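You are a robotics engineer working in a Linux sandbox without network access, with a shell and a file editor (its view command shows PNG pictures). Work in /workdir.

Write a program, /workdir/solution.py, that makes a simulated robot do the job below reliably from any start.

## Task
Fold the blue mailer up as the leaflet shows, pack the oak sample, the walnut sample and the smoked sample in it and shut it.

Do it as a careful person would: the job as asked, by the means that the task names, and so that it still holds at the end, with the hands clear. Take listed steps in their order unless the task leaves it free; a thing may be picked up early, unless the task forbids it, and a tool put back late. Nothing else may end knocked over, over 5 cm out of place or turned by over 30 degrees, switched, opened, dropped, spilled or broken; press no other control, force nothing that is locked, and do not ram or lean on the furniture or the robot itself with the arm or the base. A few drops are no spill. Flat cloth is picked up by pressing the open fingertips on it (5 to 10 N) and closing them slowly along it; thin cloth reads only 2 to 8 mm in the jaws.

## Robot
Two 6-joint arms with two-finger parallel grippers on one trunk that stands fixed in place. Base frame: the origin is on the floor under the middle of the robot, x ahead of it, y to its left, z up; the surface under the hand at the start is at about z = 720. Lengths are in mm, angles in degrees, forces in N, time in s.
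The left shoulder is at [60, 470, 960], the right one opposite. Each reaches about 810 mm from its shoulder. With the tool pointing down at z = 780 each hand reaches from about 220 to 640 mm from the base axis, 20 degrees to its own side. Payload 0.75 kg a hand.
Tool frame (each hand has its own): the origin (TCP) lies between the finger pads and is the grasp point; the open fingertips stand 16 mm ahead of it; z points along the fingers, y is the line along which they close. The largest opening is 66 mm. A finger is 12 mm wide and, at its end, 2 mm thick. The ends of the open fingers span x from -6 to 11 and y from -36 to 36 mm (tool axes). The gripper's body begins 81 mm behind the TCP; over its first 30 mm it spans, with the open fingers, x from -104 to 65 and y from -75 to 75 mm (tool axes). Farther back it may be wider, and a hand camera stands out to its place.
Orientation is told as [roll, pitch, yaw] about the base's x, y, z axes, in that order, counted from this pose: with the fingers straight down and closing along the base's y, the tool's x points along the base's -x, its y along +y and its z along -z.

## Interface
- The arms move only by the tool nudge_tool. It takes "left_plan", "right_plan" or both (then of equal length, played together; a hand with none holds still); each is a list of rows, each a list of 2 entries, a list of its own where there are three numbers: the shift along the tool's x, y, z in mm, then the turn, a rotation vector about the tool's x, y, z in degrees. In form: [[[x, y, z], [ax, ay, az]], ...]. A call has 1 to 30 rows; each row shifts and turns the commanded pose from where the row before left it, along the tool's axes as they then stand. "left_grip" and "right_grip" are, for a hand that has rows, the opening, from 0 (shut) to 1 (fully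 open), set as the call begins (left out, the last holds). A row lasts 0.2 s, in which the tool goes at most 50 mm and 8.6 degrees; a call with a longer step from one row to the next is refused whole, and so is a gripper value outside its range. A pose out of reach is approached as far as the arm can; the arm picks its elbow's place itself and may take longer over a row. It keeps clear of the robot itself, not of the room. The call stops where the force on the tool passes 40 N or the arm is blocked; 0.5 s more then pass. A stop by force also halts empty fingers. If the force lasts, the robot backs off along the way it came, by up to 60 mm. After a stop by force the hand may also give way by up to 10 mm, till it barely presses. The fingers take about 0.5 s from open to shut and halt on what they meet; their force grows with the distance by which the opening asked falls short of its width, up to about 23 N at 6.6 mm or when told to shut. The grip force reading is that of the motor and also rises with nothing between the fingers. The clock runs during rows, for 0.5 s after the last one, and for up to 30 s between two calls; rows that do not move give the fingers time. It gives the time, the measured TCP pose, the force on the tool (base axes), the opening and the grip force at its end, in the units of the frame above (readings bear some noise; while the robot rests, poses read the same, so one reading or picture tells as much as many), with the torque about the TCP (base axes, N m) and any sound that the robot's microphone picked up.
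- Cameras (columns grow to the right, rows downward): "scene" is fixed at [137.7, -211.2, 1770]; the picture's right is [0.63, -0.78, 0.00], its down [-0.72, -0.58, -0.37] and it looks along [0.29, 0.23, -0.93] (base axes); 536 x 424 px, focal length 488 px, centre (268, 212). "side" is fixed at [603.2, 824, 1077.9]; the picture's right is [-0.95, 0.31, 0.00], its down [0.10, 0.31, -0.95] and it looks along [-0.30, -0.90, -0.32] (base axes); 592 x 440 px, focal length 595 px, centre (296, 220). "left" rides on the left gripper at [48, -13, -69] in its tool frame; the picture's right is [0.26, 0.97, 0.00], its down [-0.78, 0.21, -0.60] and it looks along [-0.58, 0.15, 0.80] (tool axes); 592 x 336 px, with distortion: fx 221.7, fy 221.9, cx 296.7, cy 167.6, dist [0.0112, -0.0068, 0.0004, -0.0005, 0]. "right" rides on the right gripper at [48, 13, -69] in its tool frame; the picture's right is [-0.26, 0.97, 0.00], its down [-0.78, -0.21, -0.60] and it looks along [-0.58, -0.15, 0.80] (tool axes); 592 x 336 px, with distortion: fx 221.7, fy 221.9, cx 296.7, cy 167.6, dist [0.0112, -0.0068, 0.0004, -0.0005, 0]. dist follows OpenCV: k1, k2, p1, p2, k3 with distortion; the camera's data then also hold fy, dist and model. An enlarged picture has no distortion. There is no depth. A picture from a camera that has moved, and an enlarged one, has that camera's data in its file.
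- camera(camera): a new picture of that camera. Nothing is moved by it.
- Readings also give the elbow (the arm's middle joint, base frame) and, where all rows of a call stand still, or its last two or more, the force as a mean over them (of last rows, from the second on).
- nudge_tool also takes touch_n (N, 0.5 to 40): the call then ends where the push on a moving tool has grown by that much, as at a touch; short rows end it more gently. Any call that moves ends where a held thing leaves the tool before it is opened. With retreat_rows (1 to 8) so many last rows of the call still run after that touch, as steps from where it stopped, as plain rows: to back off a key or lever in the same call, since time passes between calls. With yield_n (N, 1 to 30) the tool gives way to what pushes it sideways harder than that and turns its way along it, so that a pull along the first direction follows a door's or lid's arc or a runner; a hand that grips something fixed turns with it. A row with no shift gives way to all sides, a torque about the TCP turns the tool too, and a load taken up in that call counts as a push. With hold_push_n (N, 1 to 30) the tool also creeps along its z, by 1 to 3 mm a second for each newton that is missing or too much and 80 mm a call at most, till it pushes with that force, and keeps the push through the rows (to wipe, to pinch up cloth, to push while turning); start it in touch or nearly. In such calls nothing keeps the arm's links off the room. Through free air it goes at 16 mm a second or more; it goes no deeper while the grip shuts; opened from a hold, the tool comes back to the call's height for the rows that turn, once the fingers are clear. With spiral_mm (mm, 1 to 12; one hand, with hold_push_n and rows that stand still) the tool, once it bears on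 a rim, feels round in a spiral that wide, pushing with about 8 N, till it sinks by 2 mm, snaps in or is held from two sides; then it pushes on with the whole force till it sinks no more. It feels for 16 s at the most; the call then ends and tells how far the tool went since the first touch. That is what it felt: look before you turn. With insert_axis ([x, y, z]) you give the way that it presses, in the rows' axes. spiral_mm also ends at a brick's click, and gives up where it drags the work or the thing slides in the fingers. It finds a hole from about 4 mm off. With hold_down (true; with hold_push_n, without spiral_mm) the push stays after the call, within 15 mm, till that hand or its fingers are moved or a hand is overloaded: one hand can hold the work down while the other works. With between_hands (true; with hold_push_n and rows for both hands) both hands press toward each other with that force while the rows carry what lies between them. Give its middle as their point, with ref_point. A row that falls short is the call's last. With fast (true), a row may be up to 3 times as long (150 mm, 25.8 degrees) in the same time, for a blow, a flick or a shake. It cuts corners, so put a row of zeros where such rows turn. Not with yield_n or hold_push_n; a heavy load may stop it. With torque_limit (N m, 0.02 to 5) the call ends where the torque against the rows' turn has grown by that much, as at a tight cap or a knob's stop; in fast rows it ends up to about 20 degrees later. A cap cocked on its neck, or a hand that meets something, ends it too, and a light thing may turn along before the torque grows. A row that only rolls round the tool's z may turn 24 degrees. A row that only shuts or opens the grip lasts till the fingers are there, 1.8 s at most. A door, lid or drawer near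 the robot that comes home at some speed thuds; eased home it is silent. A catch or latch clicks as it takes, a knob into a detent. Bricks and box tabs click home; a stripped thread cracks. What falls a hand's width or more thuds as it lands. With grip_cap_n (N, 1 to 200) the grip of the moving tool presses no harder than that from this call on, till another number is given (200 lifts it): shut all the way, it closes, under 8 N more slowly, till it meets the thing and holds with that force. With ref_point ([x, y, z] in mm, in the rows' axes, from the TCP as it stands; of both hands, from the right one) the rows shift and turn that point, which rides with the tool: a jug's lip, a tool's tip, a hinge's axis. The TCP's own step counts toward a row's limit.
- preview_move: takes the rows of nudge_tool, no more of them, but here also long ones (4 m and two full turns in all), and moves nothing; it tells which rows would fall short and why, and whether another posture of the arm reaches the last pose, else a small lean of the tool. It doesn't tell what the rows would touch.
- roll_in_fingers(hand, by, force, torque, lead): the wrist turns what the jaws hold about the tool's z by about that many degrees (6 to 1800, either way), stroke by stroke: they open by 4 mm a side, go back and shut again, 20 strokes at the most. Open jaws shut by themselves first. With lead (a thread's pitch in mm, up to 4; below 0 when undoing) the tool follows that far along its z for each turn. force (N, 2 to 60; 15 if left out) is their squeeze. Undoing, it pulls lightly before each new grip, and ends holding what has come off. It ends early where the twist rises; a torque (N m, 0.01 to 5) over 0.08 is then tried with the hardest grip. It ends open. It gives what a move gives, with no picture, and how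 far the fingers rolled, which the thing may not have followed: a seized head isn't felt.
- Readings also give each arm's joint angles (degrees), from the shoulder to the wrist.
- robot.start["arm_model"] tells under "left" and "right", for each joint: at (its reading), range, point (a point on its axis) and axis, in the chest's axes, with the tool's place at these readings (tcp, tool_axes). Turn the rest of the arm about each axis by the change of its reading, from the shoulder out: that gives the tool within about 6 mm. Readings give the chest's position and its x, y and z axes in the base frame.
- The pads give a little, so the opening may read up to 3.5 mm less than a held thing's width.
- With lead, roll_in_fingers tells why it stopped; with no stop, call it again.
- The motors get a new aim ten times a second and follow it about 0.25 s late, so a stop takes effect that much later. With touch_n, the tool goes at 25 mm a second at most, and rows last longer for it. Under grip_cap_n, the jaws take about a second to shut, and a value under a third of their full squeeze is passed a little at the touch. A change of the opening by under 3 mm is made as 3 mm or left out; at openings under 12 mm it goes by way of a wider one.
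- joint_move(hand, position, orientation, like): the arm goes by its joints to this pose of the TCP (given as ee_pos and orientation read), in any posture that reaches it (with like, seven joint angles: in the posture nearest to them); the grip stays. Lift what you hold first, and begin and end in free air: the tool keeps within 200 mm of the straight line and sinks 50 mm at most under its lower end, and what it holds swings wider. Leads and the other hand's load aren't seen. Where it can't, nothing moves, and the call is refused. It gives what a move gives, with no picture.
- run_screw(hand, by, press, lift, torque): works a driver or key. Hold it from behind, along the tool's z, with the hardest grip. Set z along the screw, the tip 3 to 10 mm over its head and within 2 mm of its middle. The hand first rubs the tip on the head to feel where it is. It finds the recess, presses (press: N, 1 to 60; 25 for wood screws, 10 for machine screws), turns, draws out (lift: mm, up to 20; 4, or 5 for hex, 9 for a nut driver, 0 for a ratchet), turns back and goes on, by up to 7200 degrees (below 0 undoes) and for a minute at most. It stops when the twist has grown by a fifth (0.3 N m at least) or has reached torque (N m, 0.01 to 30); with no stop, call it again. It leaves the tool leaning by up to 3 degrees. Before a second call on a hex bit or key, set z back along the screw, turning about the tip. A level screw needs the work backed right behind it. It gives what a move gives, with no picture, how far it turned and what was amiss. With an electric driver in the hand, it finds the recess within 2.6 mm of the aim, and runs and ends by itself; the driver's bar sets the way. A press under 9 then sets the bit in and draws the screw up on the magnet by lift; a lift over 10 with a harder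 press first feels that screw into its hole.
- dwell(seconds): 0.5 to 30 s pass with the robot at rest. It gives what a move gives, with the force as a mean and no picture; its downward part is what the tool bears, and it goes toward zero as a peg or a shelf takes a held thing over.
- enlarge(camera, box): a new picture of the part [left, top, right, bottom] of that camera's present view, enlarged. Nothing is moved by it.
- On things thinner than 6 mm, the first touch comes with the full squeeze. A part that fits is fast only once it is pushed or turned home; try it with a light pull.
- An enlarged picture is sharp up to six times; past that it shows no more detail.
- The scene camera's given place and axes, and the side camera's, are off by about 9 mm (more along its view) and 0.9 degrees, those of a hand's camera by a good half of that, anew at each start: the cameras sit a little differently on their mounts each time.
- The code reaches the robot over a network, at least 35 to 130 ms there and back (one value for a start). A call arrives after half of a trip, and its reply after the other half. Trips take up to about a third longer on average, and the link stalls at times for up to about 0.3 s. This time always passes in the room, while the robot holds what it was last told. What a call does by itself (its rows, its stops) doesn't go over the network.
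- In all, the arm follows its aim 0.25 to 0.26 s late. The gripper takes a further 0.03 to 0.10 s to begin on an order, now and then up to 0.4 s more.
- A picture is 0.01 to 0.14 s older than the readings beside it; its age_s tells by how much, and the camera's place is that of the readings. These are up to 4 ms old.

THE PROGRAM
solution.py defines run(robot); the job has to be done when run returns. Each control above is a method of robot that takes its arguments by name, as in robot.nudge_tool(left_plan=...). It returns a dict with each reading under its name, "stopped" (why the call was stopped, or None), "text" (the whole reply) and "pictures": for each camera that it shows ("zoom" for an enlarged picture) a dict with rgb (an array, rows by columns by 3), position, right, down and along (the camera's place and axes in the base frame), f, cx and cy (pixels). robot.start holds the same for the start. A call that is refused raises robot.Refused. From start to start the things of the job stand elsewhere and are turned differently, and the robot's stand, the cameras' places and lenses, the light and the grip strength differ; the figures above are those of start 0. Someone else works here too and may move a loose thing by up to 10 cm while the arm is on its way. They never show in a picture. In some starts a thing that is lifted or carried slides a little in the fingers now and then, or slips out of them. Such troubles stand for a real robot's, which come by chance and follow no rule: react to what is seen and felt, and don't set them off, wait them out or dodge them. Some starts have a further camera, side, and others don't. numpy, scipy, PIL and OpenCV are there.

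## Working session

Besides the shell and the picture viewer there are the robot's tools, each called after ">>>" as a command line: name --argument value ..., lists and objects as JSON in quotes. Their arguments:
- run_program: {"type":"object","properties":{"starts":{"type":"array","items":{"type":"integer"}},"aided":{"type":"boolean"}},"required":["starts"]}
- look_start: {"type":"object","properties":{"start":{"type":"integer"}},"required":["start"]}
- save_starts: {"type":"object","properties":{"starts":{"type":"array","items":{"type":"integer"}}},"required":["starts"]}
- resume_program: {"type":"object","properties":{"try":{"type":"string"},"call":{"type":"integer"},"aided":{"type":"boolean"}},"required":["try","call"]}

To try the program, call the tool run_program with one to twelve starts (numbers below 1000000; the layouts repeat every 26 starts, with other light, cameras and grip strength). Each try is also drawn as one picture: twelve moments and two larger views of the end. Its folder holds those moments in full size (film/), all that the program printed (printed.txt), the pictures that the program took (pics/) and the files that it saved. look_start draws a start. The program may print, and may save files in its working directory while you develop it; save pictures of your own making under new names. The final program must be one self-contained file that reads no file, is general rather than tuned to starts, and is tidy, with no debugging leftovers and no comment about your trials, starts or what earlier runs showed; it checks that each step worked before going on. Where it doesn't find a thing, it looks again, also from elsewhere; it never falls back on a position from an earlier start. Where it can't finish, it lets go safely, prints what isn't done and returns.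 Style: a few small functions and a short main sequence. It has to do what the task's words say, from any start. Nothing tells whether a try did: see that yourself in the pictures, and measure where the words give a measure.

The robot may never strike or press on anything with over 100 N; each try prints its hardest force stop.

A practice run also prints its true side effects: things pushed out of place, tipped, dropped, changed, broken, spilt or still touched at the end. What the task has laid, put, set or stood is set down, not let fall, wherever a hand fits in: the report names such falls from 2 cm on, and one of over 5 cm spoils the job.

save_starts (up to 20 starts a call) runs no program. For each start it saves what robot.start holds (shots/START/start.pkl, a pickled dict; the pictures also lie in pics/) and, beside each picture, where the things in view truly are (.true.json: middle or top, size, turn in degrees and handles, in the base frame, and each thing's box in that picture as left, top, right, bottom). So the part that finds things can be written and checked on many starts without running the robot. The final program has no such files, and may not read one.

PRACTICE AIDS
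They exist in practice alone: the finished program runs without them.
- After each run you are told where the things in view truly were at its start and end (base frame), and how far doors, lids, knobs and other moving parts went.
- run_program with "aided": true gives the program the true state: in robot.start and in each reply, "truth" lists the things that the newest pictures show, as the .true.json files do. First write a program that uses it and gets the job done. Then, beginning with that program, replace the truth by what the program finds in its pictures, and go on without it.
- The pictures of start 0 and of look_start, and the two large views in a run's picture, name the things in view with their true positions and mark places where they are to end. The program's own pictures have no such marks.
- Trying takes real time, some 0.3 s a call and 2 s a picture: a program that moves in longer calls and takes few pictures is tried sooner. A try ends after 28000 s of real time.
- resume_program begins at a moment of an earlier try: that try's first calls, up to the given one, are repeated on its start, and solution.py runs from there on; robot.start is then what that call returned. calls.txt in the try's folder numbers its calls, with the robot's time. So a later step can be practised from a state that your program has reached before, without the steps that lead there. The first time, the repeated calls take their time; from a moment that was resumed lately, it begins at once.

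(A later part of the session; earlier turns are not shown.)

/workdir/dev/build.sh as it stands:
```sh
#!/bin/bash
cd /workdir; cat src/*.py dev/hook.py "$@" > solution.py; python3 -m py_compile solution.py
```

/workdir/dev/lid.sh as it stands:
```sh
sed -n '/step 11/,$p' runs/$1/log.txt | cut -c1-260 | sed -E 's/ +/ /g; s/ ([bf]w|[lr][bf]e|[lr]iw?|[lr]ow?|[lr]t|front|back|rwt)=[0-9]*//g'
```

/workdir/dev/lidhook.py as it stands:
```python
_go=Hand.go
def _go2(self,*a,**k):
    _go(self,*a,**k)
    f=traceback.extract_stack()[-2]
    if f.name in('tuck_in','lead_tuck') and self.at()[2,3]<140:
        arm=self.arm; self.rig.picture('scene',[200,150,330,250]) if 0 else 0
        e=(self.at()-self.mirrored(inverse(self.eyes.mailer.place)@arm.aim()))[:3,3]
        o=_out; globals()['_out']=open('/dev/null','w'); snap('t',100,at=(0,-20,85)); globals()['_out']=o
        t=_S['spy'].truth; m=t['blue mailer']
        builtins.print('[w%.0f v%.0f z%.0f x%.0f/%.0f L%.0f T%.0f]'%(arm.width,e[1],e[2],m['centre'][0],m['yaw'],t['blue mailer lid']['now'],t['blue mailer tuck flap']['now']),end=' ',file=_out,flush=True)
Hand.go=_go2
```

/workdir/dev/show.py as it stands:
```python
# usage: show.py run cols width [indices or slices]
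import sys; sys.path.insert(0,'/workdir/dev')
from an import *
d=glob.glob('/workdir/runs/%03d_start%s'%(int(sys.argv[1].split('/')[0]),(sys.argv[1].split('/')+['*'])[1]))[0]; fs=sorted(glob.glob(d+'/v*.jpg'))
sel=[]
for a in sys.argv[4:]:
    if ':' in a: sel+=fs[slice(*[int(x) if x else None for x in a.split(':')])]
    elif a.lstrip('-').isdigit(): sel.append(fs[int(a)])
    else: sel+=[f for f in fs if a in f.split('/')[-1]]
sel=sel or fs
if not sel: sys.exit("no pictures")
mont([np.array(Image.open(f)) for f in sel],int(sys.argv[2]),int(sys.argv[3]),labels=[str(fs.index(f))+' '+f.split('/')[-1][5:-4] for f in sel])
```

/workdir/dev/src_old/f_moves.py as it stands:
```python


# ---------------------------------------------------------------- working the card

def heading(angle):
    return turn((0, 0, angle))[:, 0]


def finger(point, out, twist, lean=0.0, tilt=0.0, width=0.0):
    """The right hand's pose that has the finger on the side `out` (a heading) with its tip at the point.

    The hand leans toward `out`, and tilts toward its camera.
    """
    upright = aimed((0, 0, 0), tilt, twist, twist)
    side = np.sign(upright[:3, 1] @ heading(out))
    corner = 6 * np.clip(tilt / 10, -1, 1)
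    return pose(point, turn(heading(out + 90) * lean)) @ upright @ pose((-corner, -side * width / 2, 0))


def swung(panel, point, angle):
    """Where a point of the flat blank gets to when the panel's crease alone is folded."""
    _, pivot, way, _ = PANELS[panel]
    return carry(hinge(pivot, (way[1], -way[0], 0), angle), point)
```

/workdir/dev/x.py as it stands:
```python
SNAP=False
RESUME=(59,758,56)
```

```bash
cd /workdir && cat src/b_arms.py src/f_moves.py src/i_main.py
```

```text
# ---------------------------------------------------------------- the arms

TIP = pose((2.5, 0, 16))                                # middle of the fingertips' edge, from the TCP
JOINTS = [0, 1, 3, 4, 5, 6]                             # the readings that are real joints
FRICTION = np.array([0.25, 0.68, 0.42, 0.2, 0.25, 0.2])  # how far each joint trails its command
SOFTNESS = np.array([0.85, 0.29, 0.4, 2.5, 0.95, 3.5])   # how far each joint gives, degrees per N m
PACE = np.array([3.6, 3.6, 4.5, 7, 7, 7])                # degrees a row, for one joint alone
OPENING = 66.0


class Arm:
    """One arm's model. Poses are those of the fingertips as they truly stand."""

    def __init__(self, name, start):
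        model, chest = start["arm_model"][name], np.array(start["chest position"])
        self.name = name
        self.rest = np.array(model["at"])[JOINTS]
        self.limits = np.array(model["range"])[JOINTS]
        self.points = np.array(model["point"])[JOINTS] + chest
        self.axes = [unit(axis) for axis in np.array(model["axis"])[JOINTS]]
        tool_axes = Rotation.from_matrix(np.array(model["tool_axes"]).T).as_matrix()
        self.tool = pose(model["tcp"] + chest, tool_axes)
        self.offset = np.zeros(6)                       # true minus read joint angles
        self.lag = np.array([FRICTION, -FRICTION])      # read minus commanded, going down and going up
        self.read(start)
        self.mount = inverse(self.chain(self.joints)[0]) @ camera_pose(start["pictures"][name])
        self.adopt()

    def chain(self, joints):
        """The TCP's pose and the joints' points and axes."""
        motion, points, axes = np.eye(4), [], []
        for point, axis, angle in zip(self.points, self.axes, joints - self.rest):
            points.append(carry(motion, point))
            axes.append(motion[:3, :3] @ axis)
            motion = motion @ hinge(point, axis, angle)
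        return motion @ self.tool, np.array(points), np.array(axes)

    def solve(self, target, joints):
        """The joint angles near the given ones that put the TCP at the target, or None."""
        joints = np.array(joints, float)
        for _ in range(40):
            now, points, axes = self.chain(joints)
            error = np.r_[target[:3, 3] - now[:3, 3], turn_vector(target[:3, :3] @ now[:3, :3].T)]
            if np.abs(error).max() < 0.01:
                return joints
            jacobian = np.vstack([np.radians(np.cross(axes, now[:3, 3] - points).T), axes.T])
            step = np.linalg.solve(jacobian.T @ jacobian + 1e-4 * np.eye(6), jacobian.T @ error)
            joints += step * min(1, 15 / np.abs(step).max())
        return None

    def joints_for(self, tip, near):
        """The joint angles near the given ones for the fingertips, or None. The last roll may fall a little short."""
        joints = self.solve(tip @ inverse(TIP), near + self.offset)
        if joints is None:
            return None
        allowed = np.clip(joints - self.offset, self.limits[:, 0] + 2, self.limits[:, 1] - 2)
        short = np.abs(joints - self.offset - allowed)
        return allowed if short[:5].max() < 0.01 and short[5] < 12 and allowed[2] > 18 else None

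    def posture(self, tip):
        """The joint angles that put the fingertips there with the wrist bent its usual way, or None."""
        for roll in (-90, 0, 90):
            joints = self.solve(tip @ inverse(TIP), self.rest * (1, 1, 1, 0, 1, 0) + (0, 0, 0, 0, 0, roll))
            if joints is not None:
                if joints[4] < 0:
                    joints = joints * (1, 1, 1, 1, -1, 1) + (0, 0, 0, 180, 0, 180)
                joints = self.joints_for(tip, wrap(joints) - self.offset)
            if joints is not None:
                return joints
        return None

    def reaches(self, tip):
        joints = self.posture(tip)
        return joints is not None and joints[4] > 13

    def read(self, reply):
        angles = reply[self.name + "_orientation"]
        rotation = Rotation.from_euler("xyz", angles, degrees=True).as_matrix() @ np.diag([-1, 1, -1])
        coarse = np.array(reply[self.name + "_joint angles"])[JOINTS]
        fine = self.solve(pose(reply[self.name + "_ee_pos"], rotation), coarse)
        self.joints = coarse if fine is None or np.abs(fine - coarse).max() > 0.3 else fine
        self.width = reply[self.name + "_width"]
        self.force = np.array(reply[self.name + "_contact_force"])

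    def adopt(self):
        """Take the place where the arm stands as its goal and its command."""
        self.goal, self.command = self.joints.copy(), self.joints.copy()
        self.drive, self.trim, self.push = np.zeros(6), np.zeros(6), np.zeros(3)

    def tip(self, joints=None):
        return self.chain((self.joints if joints is None else joints) + self.offset)[0] @ TIP

    def aim(self):
        return self.tip(self.goal)

    def levers(self, joints):
        tool, points, axes = self.chain(joints)
        return np.cross(axes, (tool @ TIP)[:3, 3] - points)

    def step_to(self, joints, push):
        """The step that brings the joints there, leading each by what friction and the wanted push hold back."""
        self.drive = np.clip(self.drive + (joints - self.goal) / 0.06, -1, 1)
        self.trim *= np.exp(-np.abs(joints - self.goal))
        share = (self.drive + 1) / 2
        command = joints + self.trim - (self.lag[0] * (1 - share) + self.lag[1] * share)
        command += SOFTNESS * (self.levers(joints) @ push) / 1000
        step = inverse(self.chain(self.command)[0]) @ self.chain(command)[0]
        self.goal, self.command, self.push = joints, command, push
        return step

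    def learn(self, gain=0.15):
        """Learn the joints' friction from what they, at rest in free air, miss of their goal."""
        for joint in np.flatnonzero(np.abs(self.drive) == 1):
            self.lag[int(self.drive[joint] > 0), joint] -= gain * np.clip(self.goal - self.joints, -1, 1)[joint]

    def resync(self):
        """If the arm, at rest in free air, stands far off its goal, its command is not what it was taken for."""
        if np.abs(self.goal - self.joints).max() > 1.5:
            self.command = self.command + self.joints - self.goal
            self.goal = self.joints.copy()

    def correct(self):
        """Drive on the joints that are to blame for the fingertips' error."""
        levers = np.radians(np.linalg.norm(self.levers(self.joints), axis=1))
        miss = np.clip(self.goal - self.joints, -1, 1)
        for joint in np.flatnonzero(np.abs(miss) * levers > 0.5):
            if miss[joint] * self.drive[joint] > 0.99 * abs(miss[joint]):
                self.trim[joint] += 0.7 * miss[joint]
            else:
                self.drive[joint], self.trim[joint] = np.sign(miss[joint]), 0


class Rig:
    """The robot: moves its fingertips along paths and takes pictures."""

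    def __init__(self, robot):
        self.robot = robot
        self.arms = {name: Arm(name, robot.start) for name in HANDS}
        self.heard = ""

    def send(self, steps, grips, **options):
        """Play the hands' steps together, as rows that are short enough."""
        rows = {name: [] for name in steps}
        for together in zip(*steps.values()):
            parts = int(np.max([np.divide(gap(np.eye(4), step), (49, 8.4)) for step in together])) + 1
            for name, step in zip(steps, together):
                marks = [between(np.eye(4), step, part / parts) for part in range(parts + 1)]
                rows[name] += [[row[:3, 3].tolist(), turn_vector(row).tolist()]
                               for row in inverse(marks[:-1]) @ marks[1:]]
        for first in range(0, max(map(len, rows.values())), 30):
            arguments = {name + "_plan": own[first:first + 30] for name, own in rows.items()}
            arguments.update({name + "_grip": width / OPENING for name, width in grips.items()})
            self.take(self.robot.nudge_tool(**arguments, **options))

    def take(self, reply):
        self.heard += reply["text"]
        for arm in self.arms.values():
            arm.read(reply)
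        if reply["stopped"]:
            for arm in self.arms.values():
                arm.adopt()
            raise (Slip if "left the tool" in reply["stopped"] else Trouble)(reply["stopped"])

    def move(self, paths, speed=20.0, grips=None, pushes=None, **options):
        """Take each hand through its poses, all hands in step; speed is in mm a row.

        pushes gives, for a hand, the force (N, base axes) that it is to put on the work at each pose.
        """
        paths = {name: np.reshape(path, (-1, 4, 4)) for name, path in paths.items()}
        pushes = {name: np.reshape((pushes or {}).get(name, arm.push), (-1, 3)) for name, arm in self.arms.items()}
        tracks = {name: [(self.arms[name].goal, self.arms[name].push)] for name in paths}
        last = {name: arm.aim() for name, arm in self.arms.items()}
        for index in range(max(len(path) for path in paths.values())):
            goals = {name: path[min(index, len(path) - 1)] for name, path in paths.items()}
            gaps = np.array([gap(last[name], goals[name]) for name in paths])
            count = int(np.ceil(max(gaps[:, 0].max() / speed, gaps[:, 1].max() / min(5, speed / 2), 0.5)))
            for name, track in tracks.items():
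                forces = np.linspace(track[-1][1], pushes[name][min(index, len(pushes[name]) - 1)], count + 1)
                for step in range(1, count + 1):
                    joints = self.arms[name].joints_for(between(last[name], goals[name], step / count), track[-1][0])
                    if joints is None:
                        raise Trouble(f"the {name} hand cannot reach {goals[name][:3, 3].round()}")
                    track.append((joints, forces[step]))
            last |= goals
        try:
            self.send({name: [self.arms[name].step_to(*step) for step in track[1:]]
                       for name, track in tracks.items()}, grips or {}, **options)
        except Slip:
            self.move(last, speed, grips, {name: push[-1] for name, push in pushes.items()})

    def travel(self, tips, grips=None):
        """Take hands through free air by their joints."""
        goals = {name: self.arms[name].posture(tip) for name, tip in tips.items()}
        if any(goal is None for goal in goals.values()):
            raise Trouble("a hand cannot reach its place")
        count = int(max(np.abs((goal - self.arms[name].goal) / PACE).sum() for name, goal in goals.items())) + 2
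        self.send({name: [self.arms[name].step_to(joints, np.zeros(3))
                          for joints in np.linspace(self.arms[name].goal, goal, count)[1:]]
                   for name, goal in goals.items()}, grips or {})

    def press(self, name, force):
        """From now on the hand pushes with this force (N, base axes) on what it touches."""
        arm = self.arms[name]
        self.move({name: [arm.aim()] * 2}, pushes={name: [(arm.push + force) / 2, force]})

    def insist(self, name, way, most):
        """Push harder along a way, with `most` N at the most, till the fingertips are at their goal."""
        arm = self.arms[name]
        give = np.radians(SOFTNESS) @ (arm.levers(arm.goal) @ way) ** 2 / 1000
        for _ in range(5):
            short, spare = (arm.aim() - arm.tip())[:3, 3] @ way, most - arm.push @ way
            if short < 0.8 or spare < 0.1:
                break
            self.press(name, arm.push + way * min(short / give, spare))

    def grip(self, name, width, rows, **options):
        self.move({name: [self.arms[name].aim()] * rows}, grips={name: width}, **options)

    def settle(self, *names, within=1.2):
        """Bring hands that are in free air exactly to their goals."""
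        for name in names:
            self.arms[name].learn()
        for _ in range(5):
            off = [self.arms[name] for name in names if gap(self.arms[name].tip(), self.arms[name].aim())[0] > within]
            if not off:
                return
            for arm in off:
                arm.correct()
            self.send({arm.name: [arm.step_to(arm.goal, arm.push)] for arm in off}, {})

    def picture(self, camera, box=None):
        if box is None:
            reply = self.robot.camera(camera=camera)
        else:
            reply = self.robot.enlarge(camera=camera, box=[float(edge) for edge in box])
        return next(iter(reply["pictures"].values()))


def camera_pose(picture):
    axes = np.column_stack([picture["right"], picture["down"], picture["along"]])
    return pose(picture["position"], Rotation.from_matrix(axes).as_matrix())


# ---------------------------------------------------------------- a hand at work

NEAR = flat_pose(312, -10, -90)                         # where the blank's far edge is in reach
FAR = flat_pose(396, -5, -90)                           # where its near edge is clear of the robot's stand
BENCH = flat_pose(375, -5, -90)                         # where the mailer stands for the rest of the work
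STILL = (0, 0, 0)


def aimed(position, lean=0.0, toward=0.0, twist=0.0):
    """A fingertip pose in the mailer's frame, for the right hand.

    Upright and untwisted, the fingers close along v with the camera on the right. The hand then leans by
    `lean` in the direction `toward` (0: right, 90: toward the lid).
    """
    return pose(position, turn(heading(toward + 90) * lean) @ turn((0, 0, twist)) @ np.diag([1.0, -1, -1]))


def finger(point, out, twist, lean=0.0, tilt=0.0, width=0.0):
    """The right hand's pose that has the finger on the side `out` (a heading) with its tip at the point.

    The hand leans toward `out`, and tilts toward its camera.
    """
    upright = aimed((0, 0, 0), tilt, twist, twist)
    side = np.sign(upright[:3, 1] @ heading(out))
    corner = 6 * np.clip(tilt / 10, -1, 1)
    return pose(point, turn(heading(out + 90) * lean)) @ upright @ pose((-corner, -side * width / 2, 0))


def swung(panel, point, angle):
    """Where a point of the flat blank gets to when the panel's crease alone is folded."""
    _, pivot, way, _ = PANELS[panel]
    return carry(hinge(pivot, (way[1], -way[0], 0), angle), point)


def cos(angle):
    return np.cos(np.radians(angle))


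def sin(angle):
    return np.sin(np.radians(angle))


HOME = aimed((260, -20, 160), 15)
VIEWPOINTS = [HOME, aimed((190, -80, 190), 12, -45, -45), aimed((210, 70, 200), 15, 20, 30)]


class Hand:
    """One hand. Poses and forces are given in the mailer's frame as for the right hand, and mirrored for the left."""

    def __init__(self, name, eyes):
        self.name, self.eyes, self.rig, self.arm = name, eyes, eyes.rig, eyes.rig.arms[name]
        self.other = None

    @property
    def folds(self):
        return self.eyes.mailer.folds

    def frame(self, panel, folds=None):
        """What takes a panel's points from the flat blank to the mailer's frame, with some creases folded anew."""
        return Mailer(np.eye(4), self.folds | (folds or {})).frames()[panel]

    def mirrored(self, matrix):
        side = HANDS[self.name]
        return np.diag([side, 1, 1, 1]) @ matrix @ np.diag([1, side, 1, 1])

    def placed(self, matrix, place=None):
        return (self.eyes.mailer.place if place is None else place) @ self.mirrored(matrix)

    def force(self, push):
        return (np.array(push, float) * (HANDS[self.name], 1, 1)) @ self.eyes.mailer.place[:3, :3].T

    def at(self):
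        return self.mirrored(inverse(self.eyes.mailer.place) @ self.arm.tip())

    def go(self, path, speed=20, push=None, width=None):
        """Go through poses along straight lines."""
        self.rig.move({self.name: self.placed(np.array(path))}, speed, None if width is None else {self.name: width},
                      None if push is None else {self.name: self.force(push)})

    def sweep(self, pose_at, start, end, speed=10, push_at=lambda angle: STILL, step=10):
        """Follow a crease from one angle to another."""
        angles = np.linspace(start, end, int(abs(end - start) / step) + 2)[1:]
        self.go([pose_at(angle) for angle in angles], speed, [push_at(angle) for angle in angles])

    def fly(self, matrix, width=None, place=None):
        self.rig.travel({self.name: self.placed(matrix, place)}, None if width is None else {self.name: width})

    def press(self, push):
        self.rig.press(self.name, self.force(push))

    def insist(self, way, most):
        self.rig.insist(self.name, self.force(unit(way)), most)

    def grip(self, width, rows=4, **options):
        self.rig.grip(self.name, width, rows, **options)

    def settle(self, within=1.2):
        self.rig.settle(self.name, within=within)

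    def wait(self, seconds=5):
        """Keep still: card takes a fold better the longer it is held."""
        self.rig.take(self.rig.robot.dwell(seconds=seconds))

    def back_off(self, distance, height):
        """Stop pushing, draw back along the fingers and then go up."""
        self.press(STILL)
        drawn = self.arm.aim() @ pose((0, 0, -distance))
        self.rig.move({self.name: [drawn, shift(drawn, z=max(TABLE + height - drawn[2, 3], 0))]}, 12)

    def home(self):
        self.fly(HOME, OPENING, BENCH)
        self.arm.resync()

    def withdraw(self):
        """Let go and get clear, wherever the hand is."""
        self.press(STILL)
        self.grip(min(self.arm.width + 12, OPENING), grip_cap_n=200)
        self.back_off(70, 90)
        here = self.at()
        if here[0, 3] < 200:
            self.go(shift(here, x=200 - here[0, 3]))
        self.home()

    def stand_at(self, viewpoint):
        if gap(self.arm.aim(), self.placed(viewpoint, BENCH))[0] > 1 or self.arm.width < OPENING - 3:
            self.fly(viewpoint, OPENING, BENCH)

    def look(self, expected=None, spread=20):
        """Find the mailer again; expected gives the angles that some creases should now have."""
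        eyes, expected = self.eyes, expected or {}
        guesses = [eyes.mailer.bent(expected), eyes.mailer] if expected else [eyes.mailer]
        loose = {name: (min(angle, self.folds[name]) - spread, max(angle, self.folds[name]) + spread)
                 for name, angle in expected.items()}
        for count, distance in ((len(guesses), 40), (2, 160), (3, 160), (3, 360)):
            views = []
            for viewpoint in VIEWPOINTS[:count]:
                self.stand_at(viewpoint)
                views.append(eyes.view(self.name))
            self.stand_at(HOME)
            if eyes.follow([eyes.overview(guesses, distance)] + views, guesses, loose, distance):
                return
        raise Trouble("the mailer cannot be made out")

    def attempt(self, action, *arguments):
        """Do something; if the robot stops over it, get clear. Tells whether it ran through."""
        held = self.other.arm.aim(), self.other.arm.push
        try:
            action(self, *arguments)
            return True
        except Trouble as trouble:
            print(f"{action.__name__.replace('_', ' ')}: {trouble}")
            self.rig.move({self.other.name: held[0]}, 5, pushes={self.other.name: held[1]})
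            self.withdraw()
            return False

    def fold(self, action, expected, least, tries=4):
        """Repeat an action, which is told how often it has failed, till the first expected crease rests folded."""
        crease = next(iter(expected))
        for failures in range(tries):
            if self.folds[crease] < least:
                self.attempt(action, failures)
                self.look(expected)
        if self.folds[crease] < least:
            raise Trouble(f"the {crease} rests at {self.folds[crease]:.0f} degrees")


def both_fly(hands, matrix):
    hands[0].rig.travel({hand.name: hand.placed(matrix, BENCH) for hand in hands},
                        {hand.name: OPENING for hand in hands})


# ---------------------------------------------------------------- calibrating

SIGHTS = [aimed((40, 10, 55), twist=-45), aimed((100, 30, 70)), aimed((110, 30, 70), 30), aimed((150, 20, 70), 45),
          aimed((110, 30, 80), 30, 0, -60), aimed((80, 30, 90), 20, 60, -80), aimed((60, 0, 70), twist=-90),
          aimed((70, 20, 80), 10, 0, 50)]
ASIDE = aimed((330, -20, 220), 10)


def find_blank(hands):
    """The scene camera's view of the blank, with the arms out of its way."""
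    for aside in (ASIDE, aimed((420, -80, 300), 10), aimed((300, 90, 120), 20)):
        both_fly(hands, aside)
        view = hands[0].eyes.find_blank()
        if view:
            return view
    raise Trouble("the blank is not in sight")


def find_fingertips(hand):
    """Show the fingertips to their camera, before the blue of the blank."""
    for lean, u, v, twist in product((10, 30), (40, 0, 100, 160), (10, 50, 90, -20), (-90, 0)):
        over = aimed((u, v, 50), lean, 0, twist)
        tip = hand.placed(over)
        eye, around = (tip @ inverse(TIP) @ hand.arm.mount)[:3, 3], carry(tip, block((-6, 16), (-46, 46), (0,)))
        backed = np.isfinite(hand.eyes.mailer.covers(eye, around)).all()
        if backed and tip[0, 3] > 285 and hand.arm.reaches(tip):
            hand.fly(over)
            if hand.eyes.find_fingertips(hand.name):
                return True
    return False


def sight_blank(hand):
    """Look at the blank from many postures. Tells whether enough of them showed it."""
    x, y = hand.eyes.mailer.place[:2, 3]
    place, seen = flat_pose(np.clip(x + 10, 325, 345), np.clip(y, -45, 45), -90), 0
    for height in (130, 180):
        hand.fly(aimed((60, 10, height), twist=-45), OPENING, place)
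        if hand.eyes.sight(hand.name):
            if find_fingertips(hand):
                for sight in SIGHTS:
                    hand.fly(sight, place=place)
                    hand.settle(3)
                    seen += hand.eyes.sight(hand.name)
            break
    hand.fly(ASIDE, place=BENCH)
    return seen >= 5


def calibrate(left, right):
    """Find out where the fingertips and the cameras truly are, with the flat blank as the gauge."""
    eyes = left.eyes
    for _ in range(4):
        find_blank((left, right))
        first, eyes.sightings = eyes.mailer.place, []
        if sight_blank(left) and sight_blank(right) and np.median(eyes.calibrate()) < 2:
            place = eyes.mailer.place
            view = find_blank((left, right))
            distance, angle = gap(first, eyes.mailer.place)
            if distance < 2.5 and angle < 0.8:
                view.camera = place @ inverse(eyes.mailer.place) @ view.camera
                eyes.mailer, eyes.scene = Mailer(place), view
                view = eyes.overview([eyes.mailer], 30)
                if locate_camera(view, eyes.mailer, place[:3, 3], (10, 1.2)) > 0.6:
                    eyes.scene.camera = view.camera
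                    return
    raise Trouble("the arms cannot be calibrated on the blank")


# ---------------------------------------------------------------- the job

STEPS = [
    ("finding the blank", calibrate),
    ("making room", clear_the_bench),
    ("raising the back wall", raise_back),
    ("raising the front wall", raise_front),
    ("creasing them", crease_walls),
    ("folding the ears in", fold_ears),
    ("making the side walls", fold_sides),
    *((f"packing the {wood} sample", partial(pack, wood=wood)) for wood in WOODS),
    ("bending the tuck flap and the wings", bend_flaps),
    ("shutting the lid", shut_lid),
]


def run(robot):
    eyes = Eyes(Rig(robot))
    left, right = Hand("left", eyes), Hand("right", eyes)
    left.other, right.other = right, left
    for number, (_, step) in enumerate(STEPS):
        try:
            step(left, right)
        except (Trouble, robot.Refused) as trouble:
            for hand in (right, left):
                with suppress(Trouble, robot.Refused):
                    hand.withdraw()
            print(f"Stopped, because {trouble}. Not done:", "; ".join(name for name, _ in STEPS[number:]))
            return
    print("The mailer is folded, packed and shut.")
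```

```bash
cd /workdir && dev/lid.sh 067_start56; python3 dev/show.py 067/56 4 480 _t.j
```

```text
== #758 t1694 real 0 step 11 shutting the lid
#769 t1709 look ok E(382,-1,-90.2) tuck=67 lw=91 rw=90 | 451/537 0.7s
 T(373,-3,-89.0 tilt 0) llw=90 lwt=82 tf=69
#769 t1709 right crease_lid 0
 hold err [ 2.9 3.4 -4.7] F [-2.8 -6.7 4. ]
#782 t1750 look ok E(376,-0,-93.0) lid=39 tuck=69 lw=91 rw=87 | 407/551 4.5s lid 134/148 tuck 23/38
 T(368,-4,-92.0 tilt 0) llw=90 lwt=90 lid=44 rlw=90 tf=69
#782 t1750 right tuck_in 0
[w52 v2 z-1 x368/-92 L44 T69] [w52 v2 z6 x368/-92 L44 T69] [w49 v0 z-7 x368/-92 L49 T74] [w46 v-0 z-4 x368/-92 L51 T75] [w44 v-1 z-3 x368/-92 L53 T86] [w40 v-1 z-1 x368/-92 L55 T100] [w36 v-0 z1 x368/-92 L57 T112] [w36 v6 z-2 x369/-92 L70 T120] [w38 v5 z3 x369
[w56 v5 z2 x369/-92 L92 T88] #829 t1826 look ok E(377,0,-92.3) lid=87 tuck=88 lw=91 rw=87 | 598/718 4.3s lid 165/183 tuck 42/51
 T(369,-3,-92.0 tilt 0) llw=90 lwt=93 rlw=90
PRINT The mailer is folded, packed and shut.
== end #829 t1826 real 89
```

View /workdir/dev/a.png

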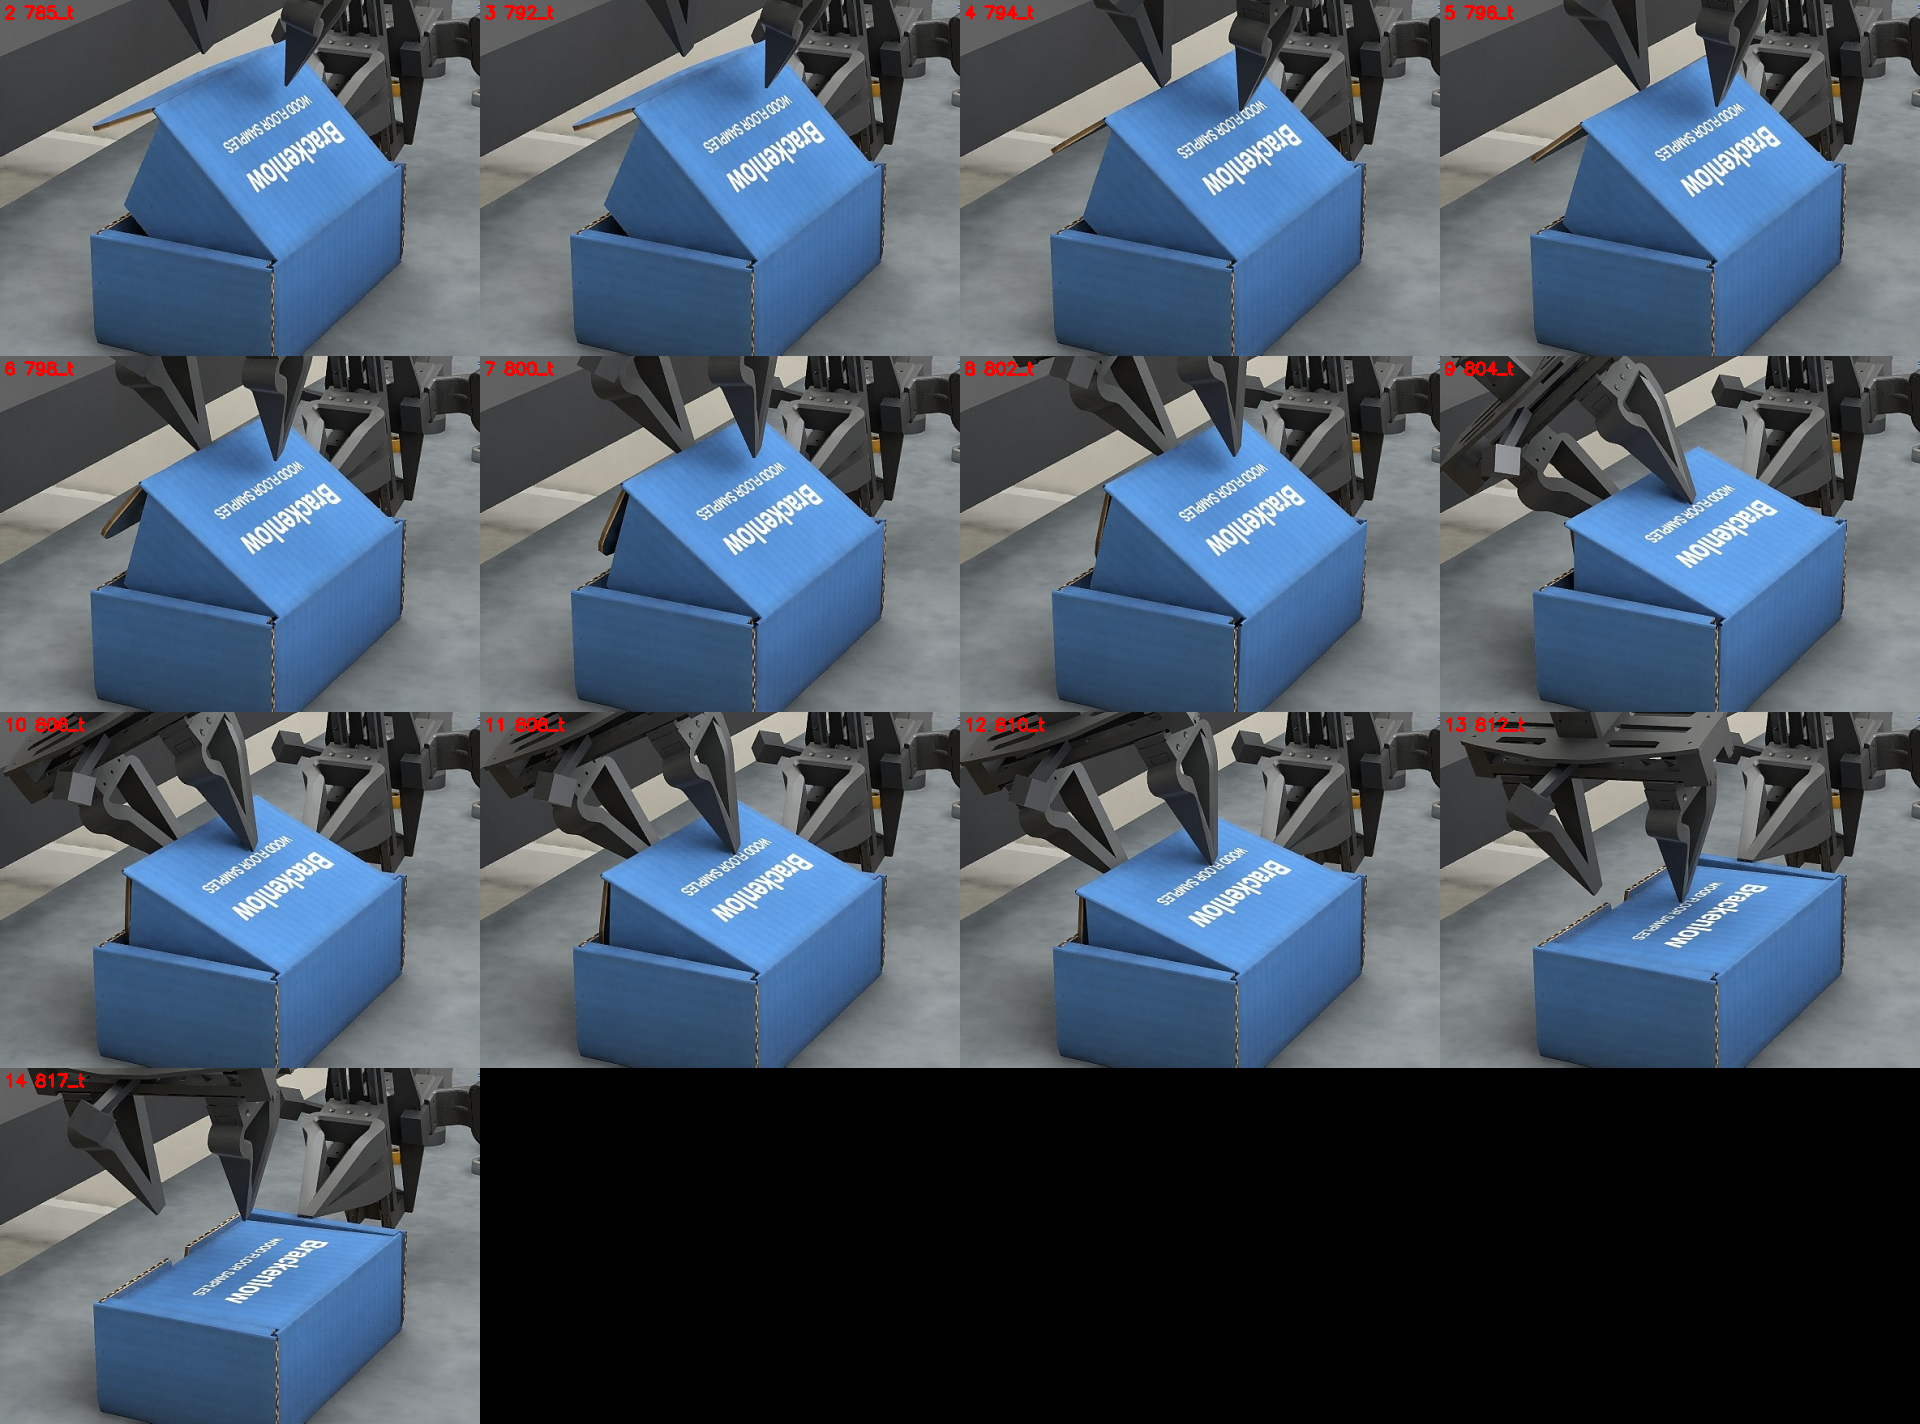

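```bash
cd /workdir && sed -n '/step 11/,$p' runs/067_start56/log.txt | grep -o '\[w[^]]*\]' | tr '\n' ' '
```

```text
[w52 v2 z-1 x368/-92 L44 T69] [w52 v2 z6 x368/-92 L44 T69] [w49 v0 z-7 x368/-92 L49 T74] [w46 v-0 z-4 x368/-92 L51 T75] [w44 v-1 z-3 x368/-92 L53 T86] [w40 v-1 z-1 x368/-92 L55 T100] [w36 v-0 z1 x368/-92 L57 T112] [w36 v6 z-2 x369/-92 L70 T120] [w38 v5 z3 x369/-92 L65 T111] [w47 v7 z5 x369/-92 L66 T105] [w57 v6 z3 x369/-92 L72 T103] [w56 v3 z-1 x369/-92 L92 T88] [w56 v5 z2 x369/-92 L92 T88] 
```

```bash
cd /workdir && printf 'SNAP=False\n' > dev/x.py && dev/build.sh dev/lidhook.py dev/x.py && tail -5 solution.py && cat dev/sum.sh
```

```text
        o=_out; globals()['_out']=open('/dev/null','w'); snap('t',100,at=(0,-20,85)); globals()['_out']=o
        t=_S['spy'].truth; m=t['blue mailer']
        builtins.print('[w%.0f v%.0f z%.0f x%.0f/%.0f L%.0f T%.0f]'%(arm.width,e[1],e[2],m['centre'][0],m['yaw'],t['blue mailer lid']['now'],t['blue mailer tuck flap']['now']),end=' ',file=_out,flush=True)
Hand.go=_go2
SNAP=False
#!/bin/bash
# one line a start: retries, failed looks, prints, final truth
for d in /workdir/runs/$1_start*; do L=$d/log.txt
echo "${d##*start}: $(grep -E '^#[0-9]+ t[0-9]+ (left|right) ' $L | awk '$4!~/hold/ && $5>0 && $5+0==$5{printf "%s:%s ",$4,$5}')| F$(grep -c FAIL $L) cs$(grep -c ' close_side' $L) st$(grep -c ' stow' $L) as$(grep -c ' set_aside' $L) | $(grep PRINT $L | cut -c7-70 | tr '\n' ';') $(grep ' T(' $L | tail -1 | grep -oE 'T\([^)]*\)|lid=[0-9-]+|tf=[0-9-]+|lw=[0-9]+' | tr '\n' ' ') E$(grep 'look ok' $L | tail -1 | grep -oE ' lid=[0-9-]+')"
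done
```

>>> run_program --starts '[63,65,66,67,69,70,71,72,73,74,75,76]' --aided true

```text
start 63: the program ran to its end; ended at 1795 s after 811 calls; force stops 0; side effects: none; picture: runs/068_start63/film.png
truly, at the start (base frame, mm): blue mailer middle [345.0, -39.0, 721.0], turned -56.0 degrees; oak sample middle [357.0, 248.0, 728.0], turned -143.0 degrees; blue mailer inside top [348.0, -37.0, 723.0], turned -56.0 degrees; walnut sample middle [561.0, 247.0, 728.0], turned 57.0 degrees; smoked sample middle [527.0, -267.0, 728.0], turned -99.0 degrees; blue mailer right outer wall middle [411.0, -138.0, 721.0], turned to -0.0 degrees (shut 90.0, open 0.0); blue mailer right wall top middle [429.0, -166.0, 721.0], turned to -0.0 degrees (shut 90.0, open 0.0); blue mailer right front ear middle [337.0, -173.0, 721.0], turned to -0.0 degrees (shut 90.0, open 0.0); blue mailer right inner wall middle [448.0, -194.0, 721.0], turned to -0.0 degrees (shut 90.0, open 0.0); blue mailer left back ear middle [352.0, 95.0, 721.0], turned to 0.0 degrees (shut 90.0, open 0.0); blue mailer right back ear middle [471.0, -84.0, 721.0], turned to 0.0 degrees (shut 90.0, open 0.0); blue mailer left wall top middle [260.0, 88.0, 721.0], turned to -0.0 degrees (shut 90.0, open 0.0); blue mailer left inner wall middle [242.0, 116.0, 721.0], turned to -0.0 degrees (shut 90.0, open 0.0); blue mailer left outer wall middle [279.0, 60.0, 721.0], turned to -0.0 degrees (shut 90.0, open 0.0); blue mailer left lid wing middle [425.0, 134.0, 721.0], turned to 0.0 degrees (shut 90.0, open 0.0); blue mailer front wall middle [277.0, -84.0, 721.0], turned to 0.0 degrees (shut 90.0, open 0.0)
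truly, at the end (base frame, mm): blue mailer middle [377.0, -3.0, 721.0], turned -91.0 degrees; oak sample middle [382.0, 25.0, 731.0], turned 177.0 degrees; blue mailer inside top [381.0, -3.0, 723.0], turned -91.0 degrees; walnut sample middle [382.0, -29.0, 731.0], turned -3.0 degrees; smoked sample middle [382.0, -3.0, 747.0], turned 177.0 degrees; blue mailer left wall top middle [378.0, 83.0, 782.0], turned to 93.4 degrees (shut 90.0, open 0.0); blue mailer right wall top middle [375.0, -88.0, 783.0], turned to 82.1 degrees (shut 90.0, open 0.0); blue mailer left outer wall middle [378.0, 86.0, 752.0], turned to 89.6 degrees (shut 90.0, open 0.0); blue mailer left front ear middle [349.0, 83.0, 751.0], turned to 89.4 degrees (shut 90.0, open 0.0); blue mailer right outer wall middle [375.0, -91.0, 752.0], turned to 89.6 degrees (shut 90.0, open 0.0); blue mailer left inner wall middle [378.0, 79.0, 752.0], turned to 85.9 degrees (shut 90.0, open 0.0); blue mailer left lid wing middle [379.0, 74.0, 758.0], turned to 91.6 degrees (shut 90.0, open 0.0); blue mailer right front ear middle [346.0, -87.0, 751.0], turned to 89.4 degrees (shut 90.0, open 0.0); blue mailer left back ear middle [406.0, 82.0, 750.0], turned to 89.5 degrees (shut 90.0, open 0.0); blue mailer right inner wall middle [375.0, -84.0, 754.0], turned to 97.2 degrees (shut 90.0, open 0.0); blue mailer right lid wing middle [377.0, -80.0, 758.0], turned to 89.0 degrees (shut 90.0, open 0.0)
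truly, parts that move: blue mailer right outer wall turns from 90 (shut) to 0 (open) degrees: -0 at the start, -0 to 90.4 on the way, 89.6 at the end; blue mailer right wall top turns from 90 (shut) to 0 (open) degrees: -0 at the start, -0.1 to 98.5 on the way, 82.1 at the end; blue mailer right front ear turns from 90 (shut) to 0 (open) degrees: -0 at the start, -26.3 to 143.3 on the way, 89.4 at the end; blue mailer right inner wall turns from 90 (shut) to 0 (open) degrees: -0 at the start, -0 to 111.1 on the way, 97.2 at the end; blue mailer left back ear turns from 90 (shut) to 0 (open) degrees: 0 at the start, -35.4 to 153.9 on the way, 89.5 at the end; blue mailer right back ear turns from 90 (shut) to 0 (open) degrees: 0 at the start, -35.4 to 147.3 on the way, 89.5 at the end; blue mailer left wall top turns from 90 (shut) to 0 (open) degrees: -0 at the start, -0.6 to 97.6 on the way, 93.4 at the end; blue mailer left inner wall turns from 90 (shut) to 0 (open) degrees: -0 at the start, -0 to 109.3 on the way, 85.9 at the end
stow: the sample is not in the fingers
The mailer is folded, packed and shut.

start 65: the program ran to its end; ended at 1798 s after 809 calls; force stops 0; side effects: none; picture: runs/068_start65/film.png
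truly, at the start (base frame, mm): blue mailer middle [327.0, 71.0, 721.0], turned -111.0 degrees; oak sample middle [397.0, 394.0, 728.0], turned 160.0 degrees; blue mailer inside top [331.0, 70.0, 723.0], turned -111.0 degrees; walnut sample middle [563.0, 301.0, 728.0], turned 3.0 degrees; smoked sample middle [548.0, -167.0, 728.0], turned 78.0 degrees; blue mailer left inner wall middle [393.0, 245.0, 721.0], turned to -0.0 degrees (shut 90.0, open 0.0); blue mailer left wall top middle [381.0, 214.0, 721.0], turned to -0.0 degrees (shut 90.0, open 0.0); blue mailer left outer wall middle [369.0, 183.0, 721.0], turned to -0.0 degrees (shut 90.0, open 0.0); blue mailer left front ear middle [290.0, 200.0, 721.0], turned to -0.0 degrees (shut 90.0, open 0.0); steel collar middle [423.0, 520.0, 725.0], turned 180.0 degrees; brass wing nut middle [348.0, 518.0, 730.0], turned -20.0 degrees; blue mailer left back ear middle [441.0, 143.0, 721.0], turned to 0.0 degrees (shut 90.0, open 0.0); six-sided core middle [508.0, 585.0, 798.0], turned -90.0 degrees; blue mailer right outer wall middle [285.0, -40.0, 721.0], turned to -0.0 degrees (shut 90.0, open 0.0); blue mailer right wall top middle [273.0, -72.0, 721.0], turned to -0.0 degrees (shut 90.0, open 0.0); blue mailer right front ear middle [214.0, -1.0, 721.0], turned to -0.0 degrees (shut 90.0, open 0.0)
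truly, at the end (base frame, mm): blue mailer middle [376.0, -7.0, 721.0], turned -93.0 degrees; oak sample middle [380.0, 23.0, 731.0], turned -6.0 degrees; blue mailer inside top [380.0, -7.0, 723.0], turned -93.0 degrees; walnut sample middle [372.0, -33.0, 731.0], turned -3.0 degrees; smoked sample middle [381.0, -7.0, 747.0], turned -3.0 degrees; blue mailer left wall top middle [381.0, 78.0, 782.0], turned to 93.4 degrees (shut 90.0, open 0.0); blue mailer right wall top middle [371.0, -92.0, 783.0], turned to 80.0 degrees (shut 90.0, open 0.0); blue mailer left outer wall middle [381.0, 81.0, 752.0], turned to 89.6 degrees (shut 90.0, open 0.0); blue mailer left front ear middle [352.0, 80.0, 751.0], turned to 89.6 degrees (shut 90.0, open 0.0); blue mailer right outer wall middle [371.0, -95.0, 752.0], turned to 89.6 degrees (shut 90.0, open 0.0); blue mailer left lid wing middle [382.0, 70.0, 758.0], turned to 89.3 degrees (shut 90.0, open 0.0); blue mailer left inner wall middle [381.0, 74.0, 752.0], turned to 85.9 degrees (shut 90.0, open 0.0); blue mailer right front ear middle [342.0, -90.0, 751.0], turned to 89.5 degrees (shut 90.0, open 0.0); blue mailer right inner wall middle [371.0, -88.0, 754.0], turned to 99.2 degrees (shut 90.0, open 0.0); blue mailer left back ear middle [410.0, 76.0, 750.0], turned to 89.5 degrees (shut 90.0, open 0.0); blue mailer right lid wing middle [373.0, -84.0, 758.0], turned to 89.0 degrees (shut 90.0, open 0.0)
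truly, parts that move: blue mailer left inner wall turns from 90 (shut) to 0 (open) degrees: -0 at the start, -0 to 111.5 on the way, 85.9 at the end; blue mailer left wall top turns from 90 (shut) to 0 (open) degrees: -0 at the start, -0.8 to 98 on the way, 93.4 at the end; blue mailer left outer wall turns from 90 (shut) to 0 (open) degrees: -0 at the start, -0.4 to 90.5 on the way, 89.6 at the end; blue mailer left front ear turns from 90 (shut) to 0 (open) degrees: -0 at the start, -31.5 to 159.3 on the way, 89.6 at the end; blue mailer left back ear turns from 90 (shut) to 0 (open) degrees: 0 at the start, -31.1 to 152.8 on the way, 89.5 at the end; blue mailer right outer wall turns from 90 (shut) to 0 (open) degrees: -0 at the start, -0 to 90.4 on the way, 89.6 at the end; blue mailer right wall top turns from 90 (shut) to 0 (open) degrees: -0 at the start, -0.2 to 98.2 on the way, 80 at the end; blue mailer right front ear turns from 90 (shut) to 0 (open) degrees: -0 at the start, -31.5 to 149.4 on the way, 89.5 at the end
stow: the sample is not in the fingers
The mailer is folded, packed and shut.

start 66: the program ran to its end; ended at 1689 s after 756 calls; force stops 0; side effects: none; picture: runs/068_start66/film.png
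truly, at the start (base frame, mm): blue mailer middle [328.0, -14.0, 721.0], turned -79.0 degrees; oak sample middle [470.0, 301.0, 728.0], turned -158.0 degrees; blue mailer inside top [332.0, -13.0, 723.0], turned -79.0 degrees; walnut sample middle [547.0, 218.0, 728.0], turned -1.0 degrees; smoked sample middle [510.0, -177.0, 728.0], turned 35.0 degrees; blue mailer right outer wall middle [351.0, -131.0, 721.0], turned to -0.0 degrees (shut 90.0, open 0.0); blue mailer right wall top middle [357.0, -164.0, 721.0], turned to -0.0 degrees (shut 90.0, open 0.0); blue mailer right front ear middle [270.0, -135.0, 721.0], turned to -0.0 degrees (shut 90.0, open 0.0); blue mailer left lid wing middle [469.0, 114.0, 721.0], turned to 0.0 degrees (shut 90.0, open 0.0); blue mailer left inner wall middle [292.0, 168.0, 721.0], turned to -0.0 degrees (shut 90.0, open 0.0); blue mailer right back ear middle [428.0, -104.0, 721.0], turned to 0.0 degrees (shut 90.0, open 0.0); blue mailer left back ear middle [387.0, 107.0, 721.0], turned to 0.0 degrees (shut 90.0, open 0.0); blue mailer right inner wall middle [364.0, -197.0, 721.0], turned to -0.0 degrees (shut 90.0, open 0.0); blue mailer front wall middle [248.0, -30.0, 721.0], turned to 0.0 degrees (shut 90.0, open 0.0); blue mailer left wall top middle [299.0, 136.0, 721.0], turned to -0.0 degrees (shut 90.0, open 0.0); steel collar middle [423.0, 470.0, 725.0], turned 180.0 degrees
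truly, at the end (base frame, mm): blue mailer middle [365.0, -2.0, 721.0], turned -91.0 degrees; oak sample middle [367.0, 25.0, 731.0], turned 179.0 degrees; blue mailer inside top [369.0, -2.0, 723.0], turned -91.0 degrees; walnut sample middle [365.0, -29.0, 731.0], turned 1.0 degrees; smoked sample middle [370.0, -3.0, 747.0], turned 0.0 degrees; blue mailer left wall top middle [366.0, 83.0, 782.0], turned to 90.5 degrees (shut 90.0, open 0.0); blue mailer right wall top middle [364.0, -87.0, 783.0], turned to 81.2 degrees (shut 90.0, open 0.0); blue mailer left outer wall middle [366.0, 86.0, 752.0], turned to 89.5 degrees (shut 90.0, open 0.0); blue mailer right outer wall middle [364.0, -91.0, 752.0], turned to 89.6 degrees (shut 90.0, open 0.0); blue mailer left front ear middle [337.0, 83.0, 751.0], turned to 89.4 degrees (shut 90.0, open 0.0); blue mailer right front ear middle [335.0, -87.0, 751.0], turned to 89.4 degrees (shut 90.0, open 0.0); blue mailer left inner wall middle [366.0, 79.0, 753.0], turned to 88.8 degrees (shut 90.0, open 0.0); blue mailer right inner wall middle [364.0, -84.0, 754.0], turned to 98.0 degrees (shut 90.0, open 0.0); blue mailer left lid wing middle [368.0, 74.0, 758.0], turned to 91.1 degrees (shut 90.0, open 0.0); blue mailer right lid wing middle [366.0, -80.0, 758.0], turned to 89.0 degrees (shut 90.0, open 0.0); blue mailer right back ear middle [392.0, -88.0, 750.0], turned to 89.5 degrees (shut 90.0, open 0.0)
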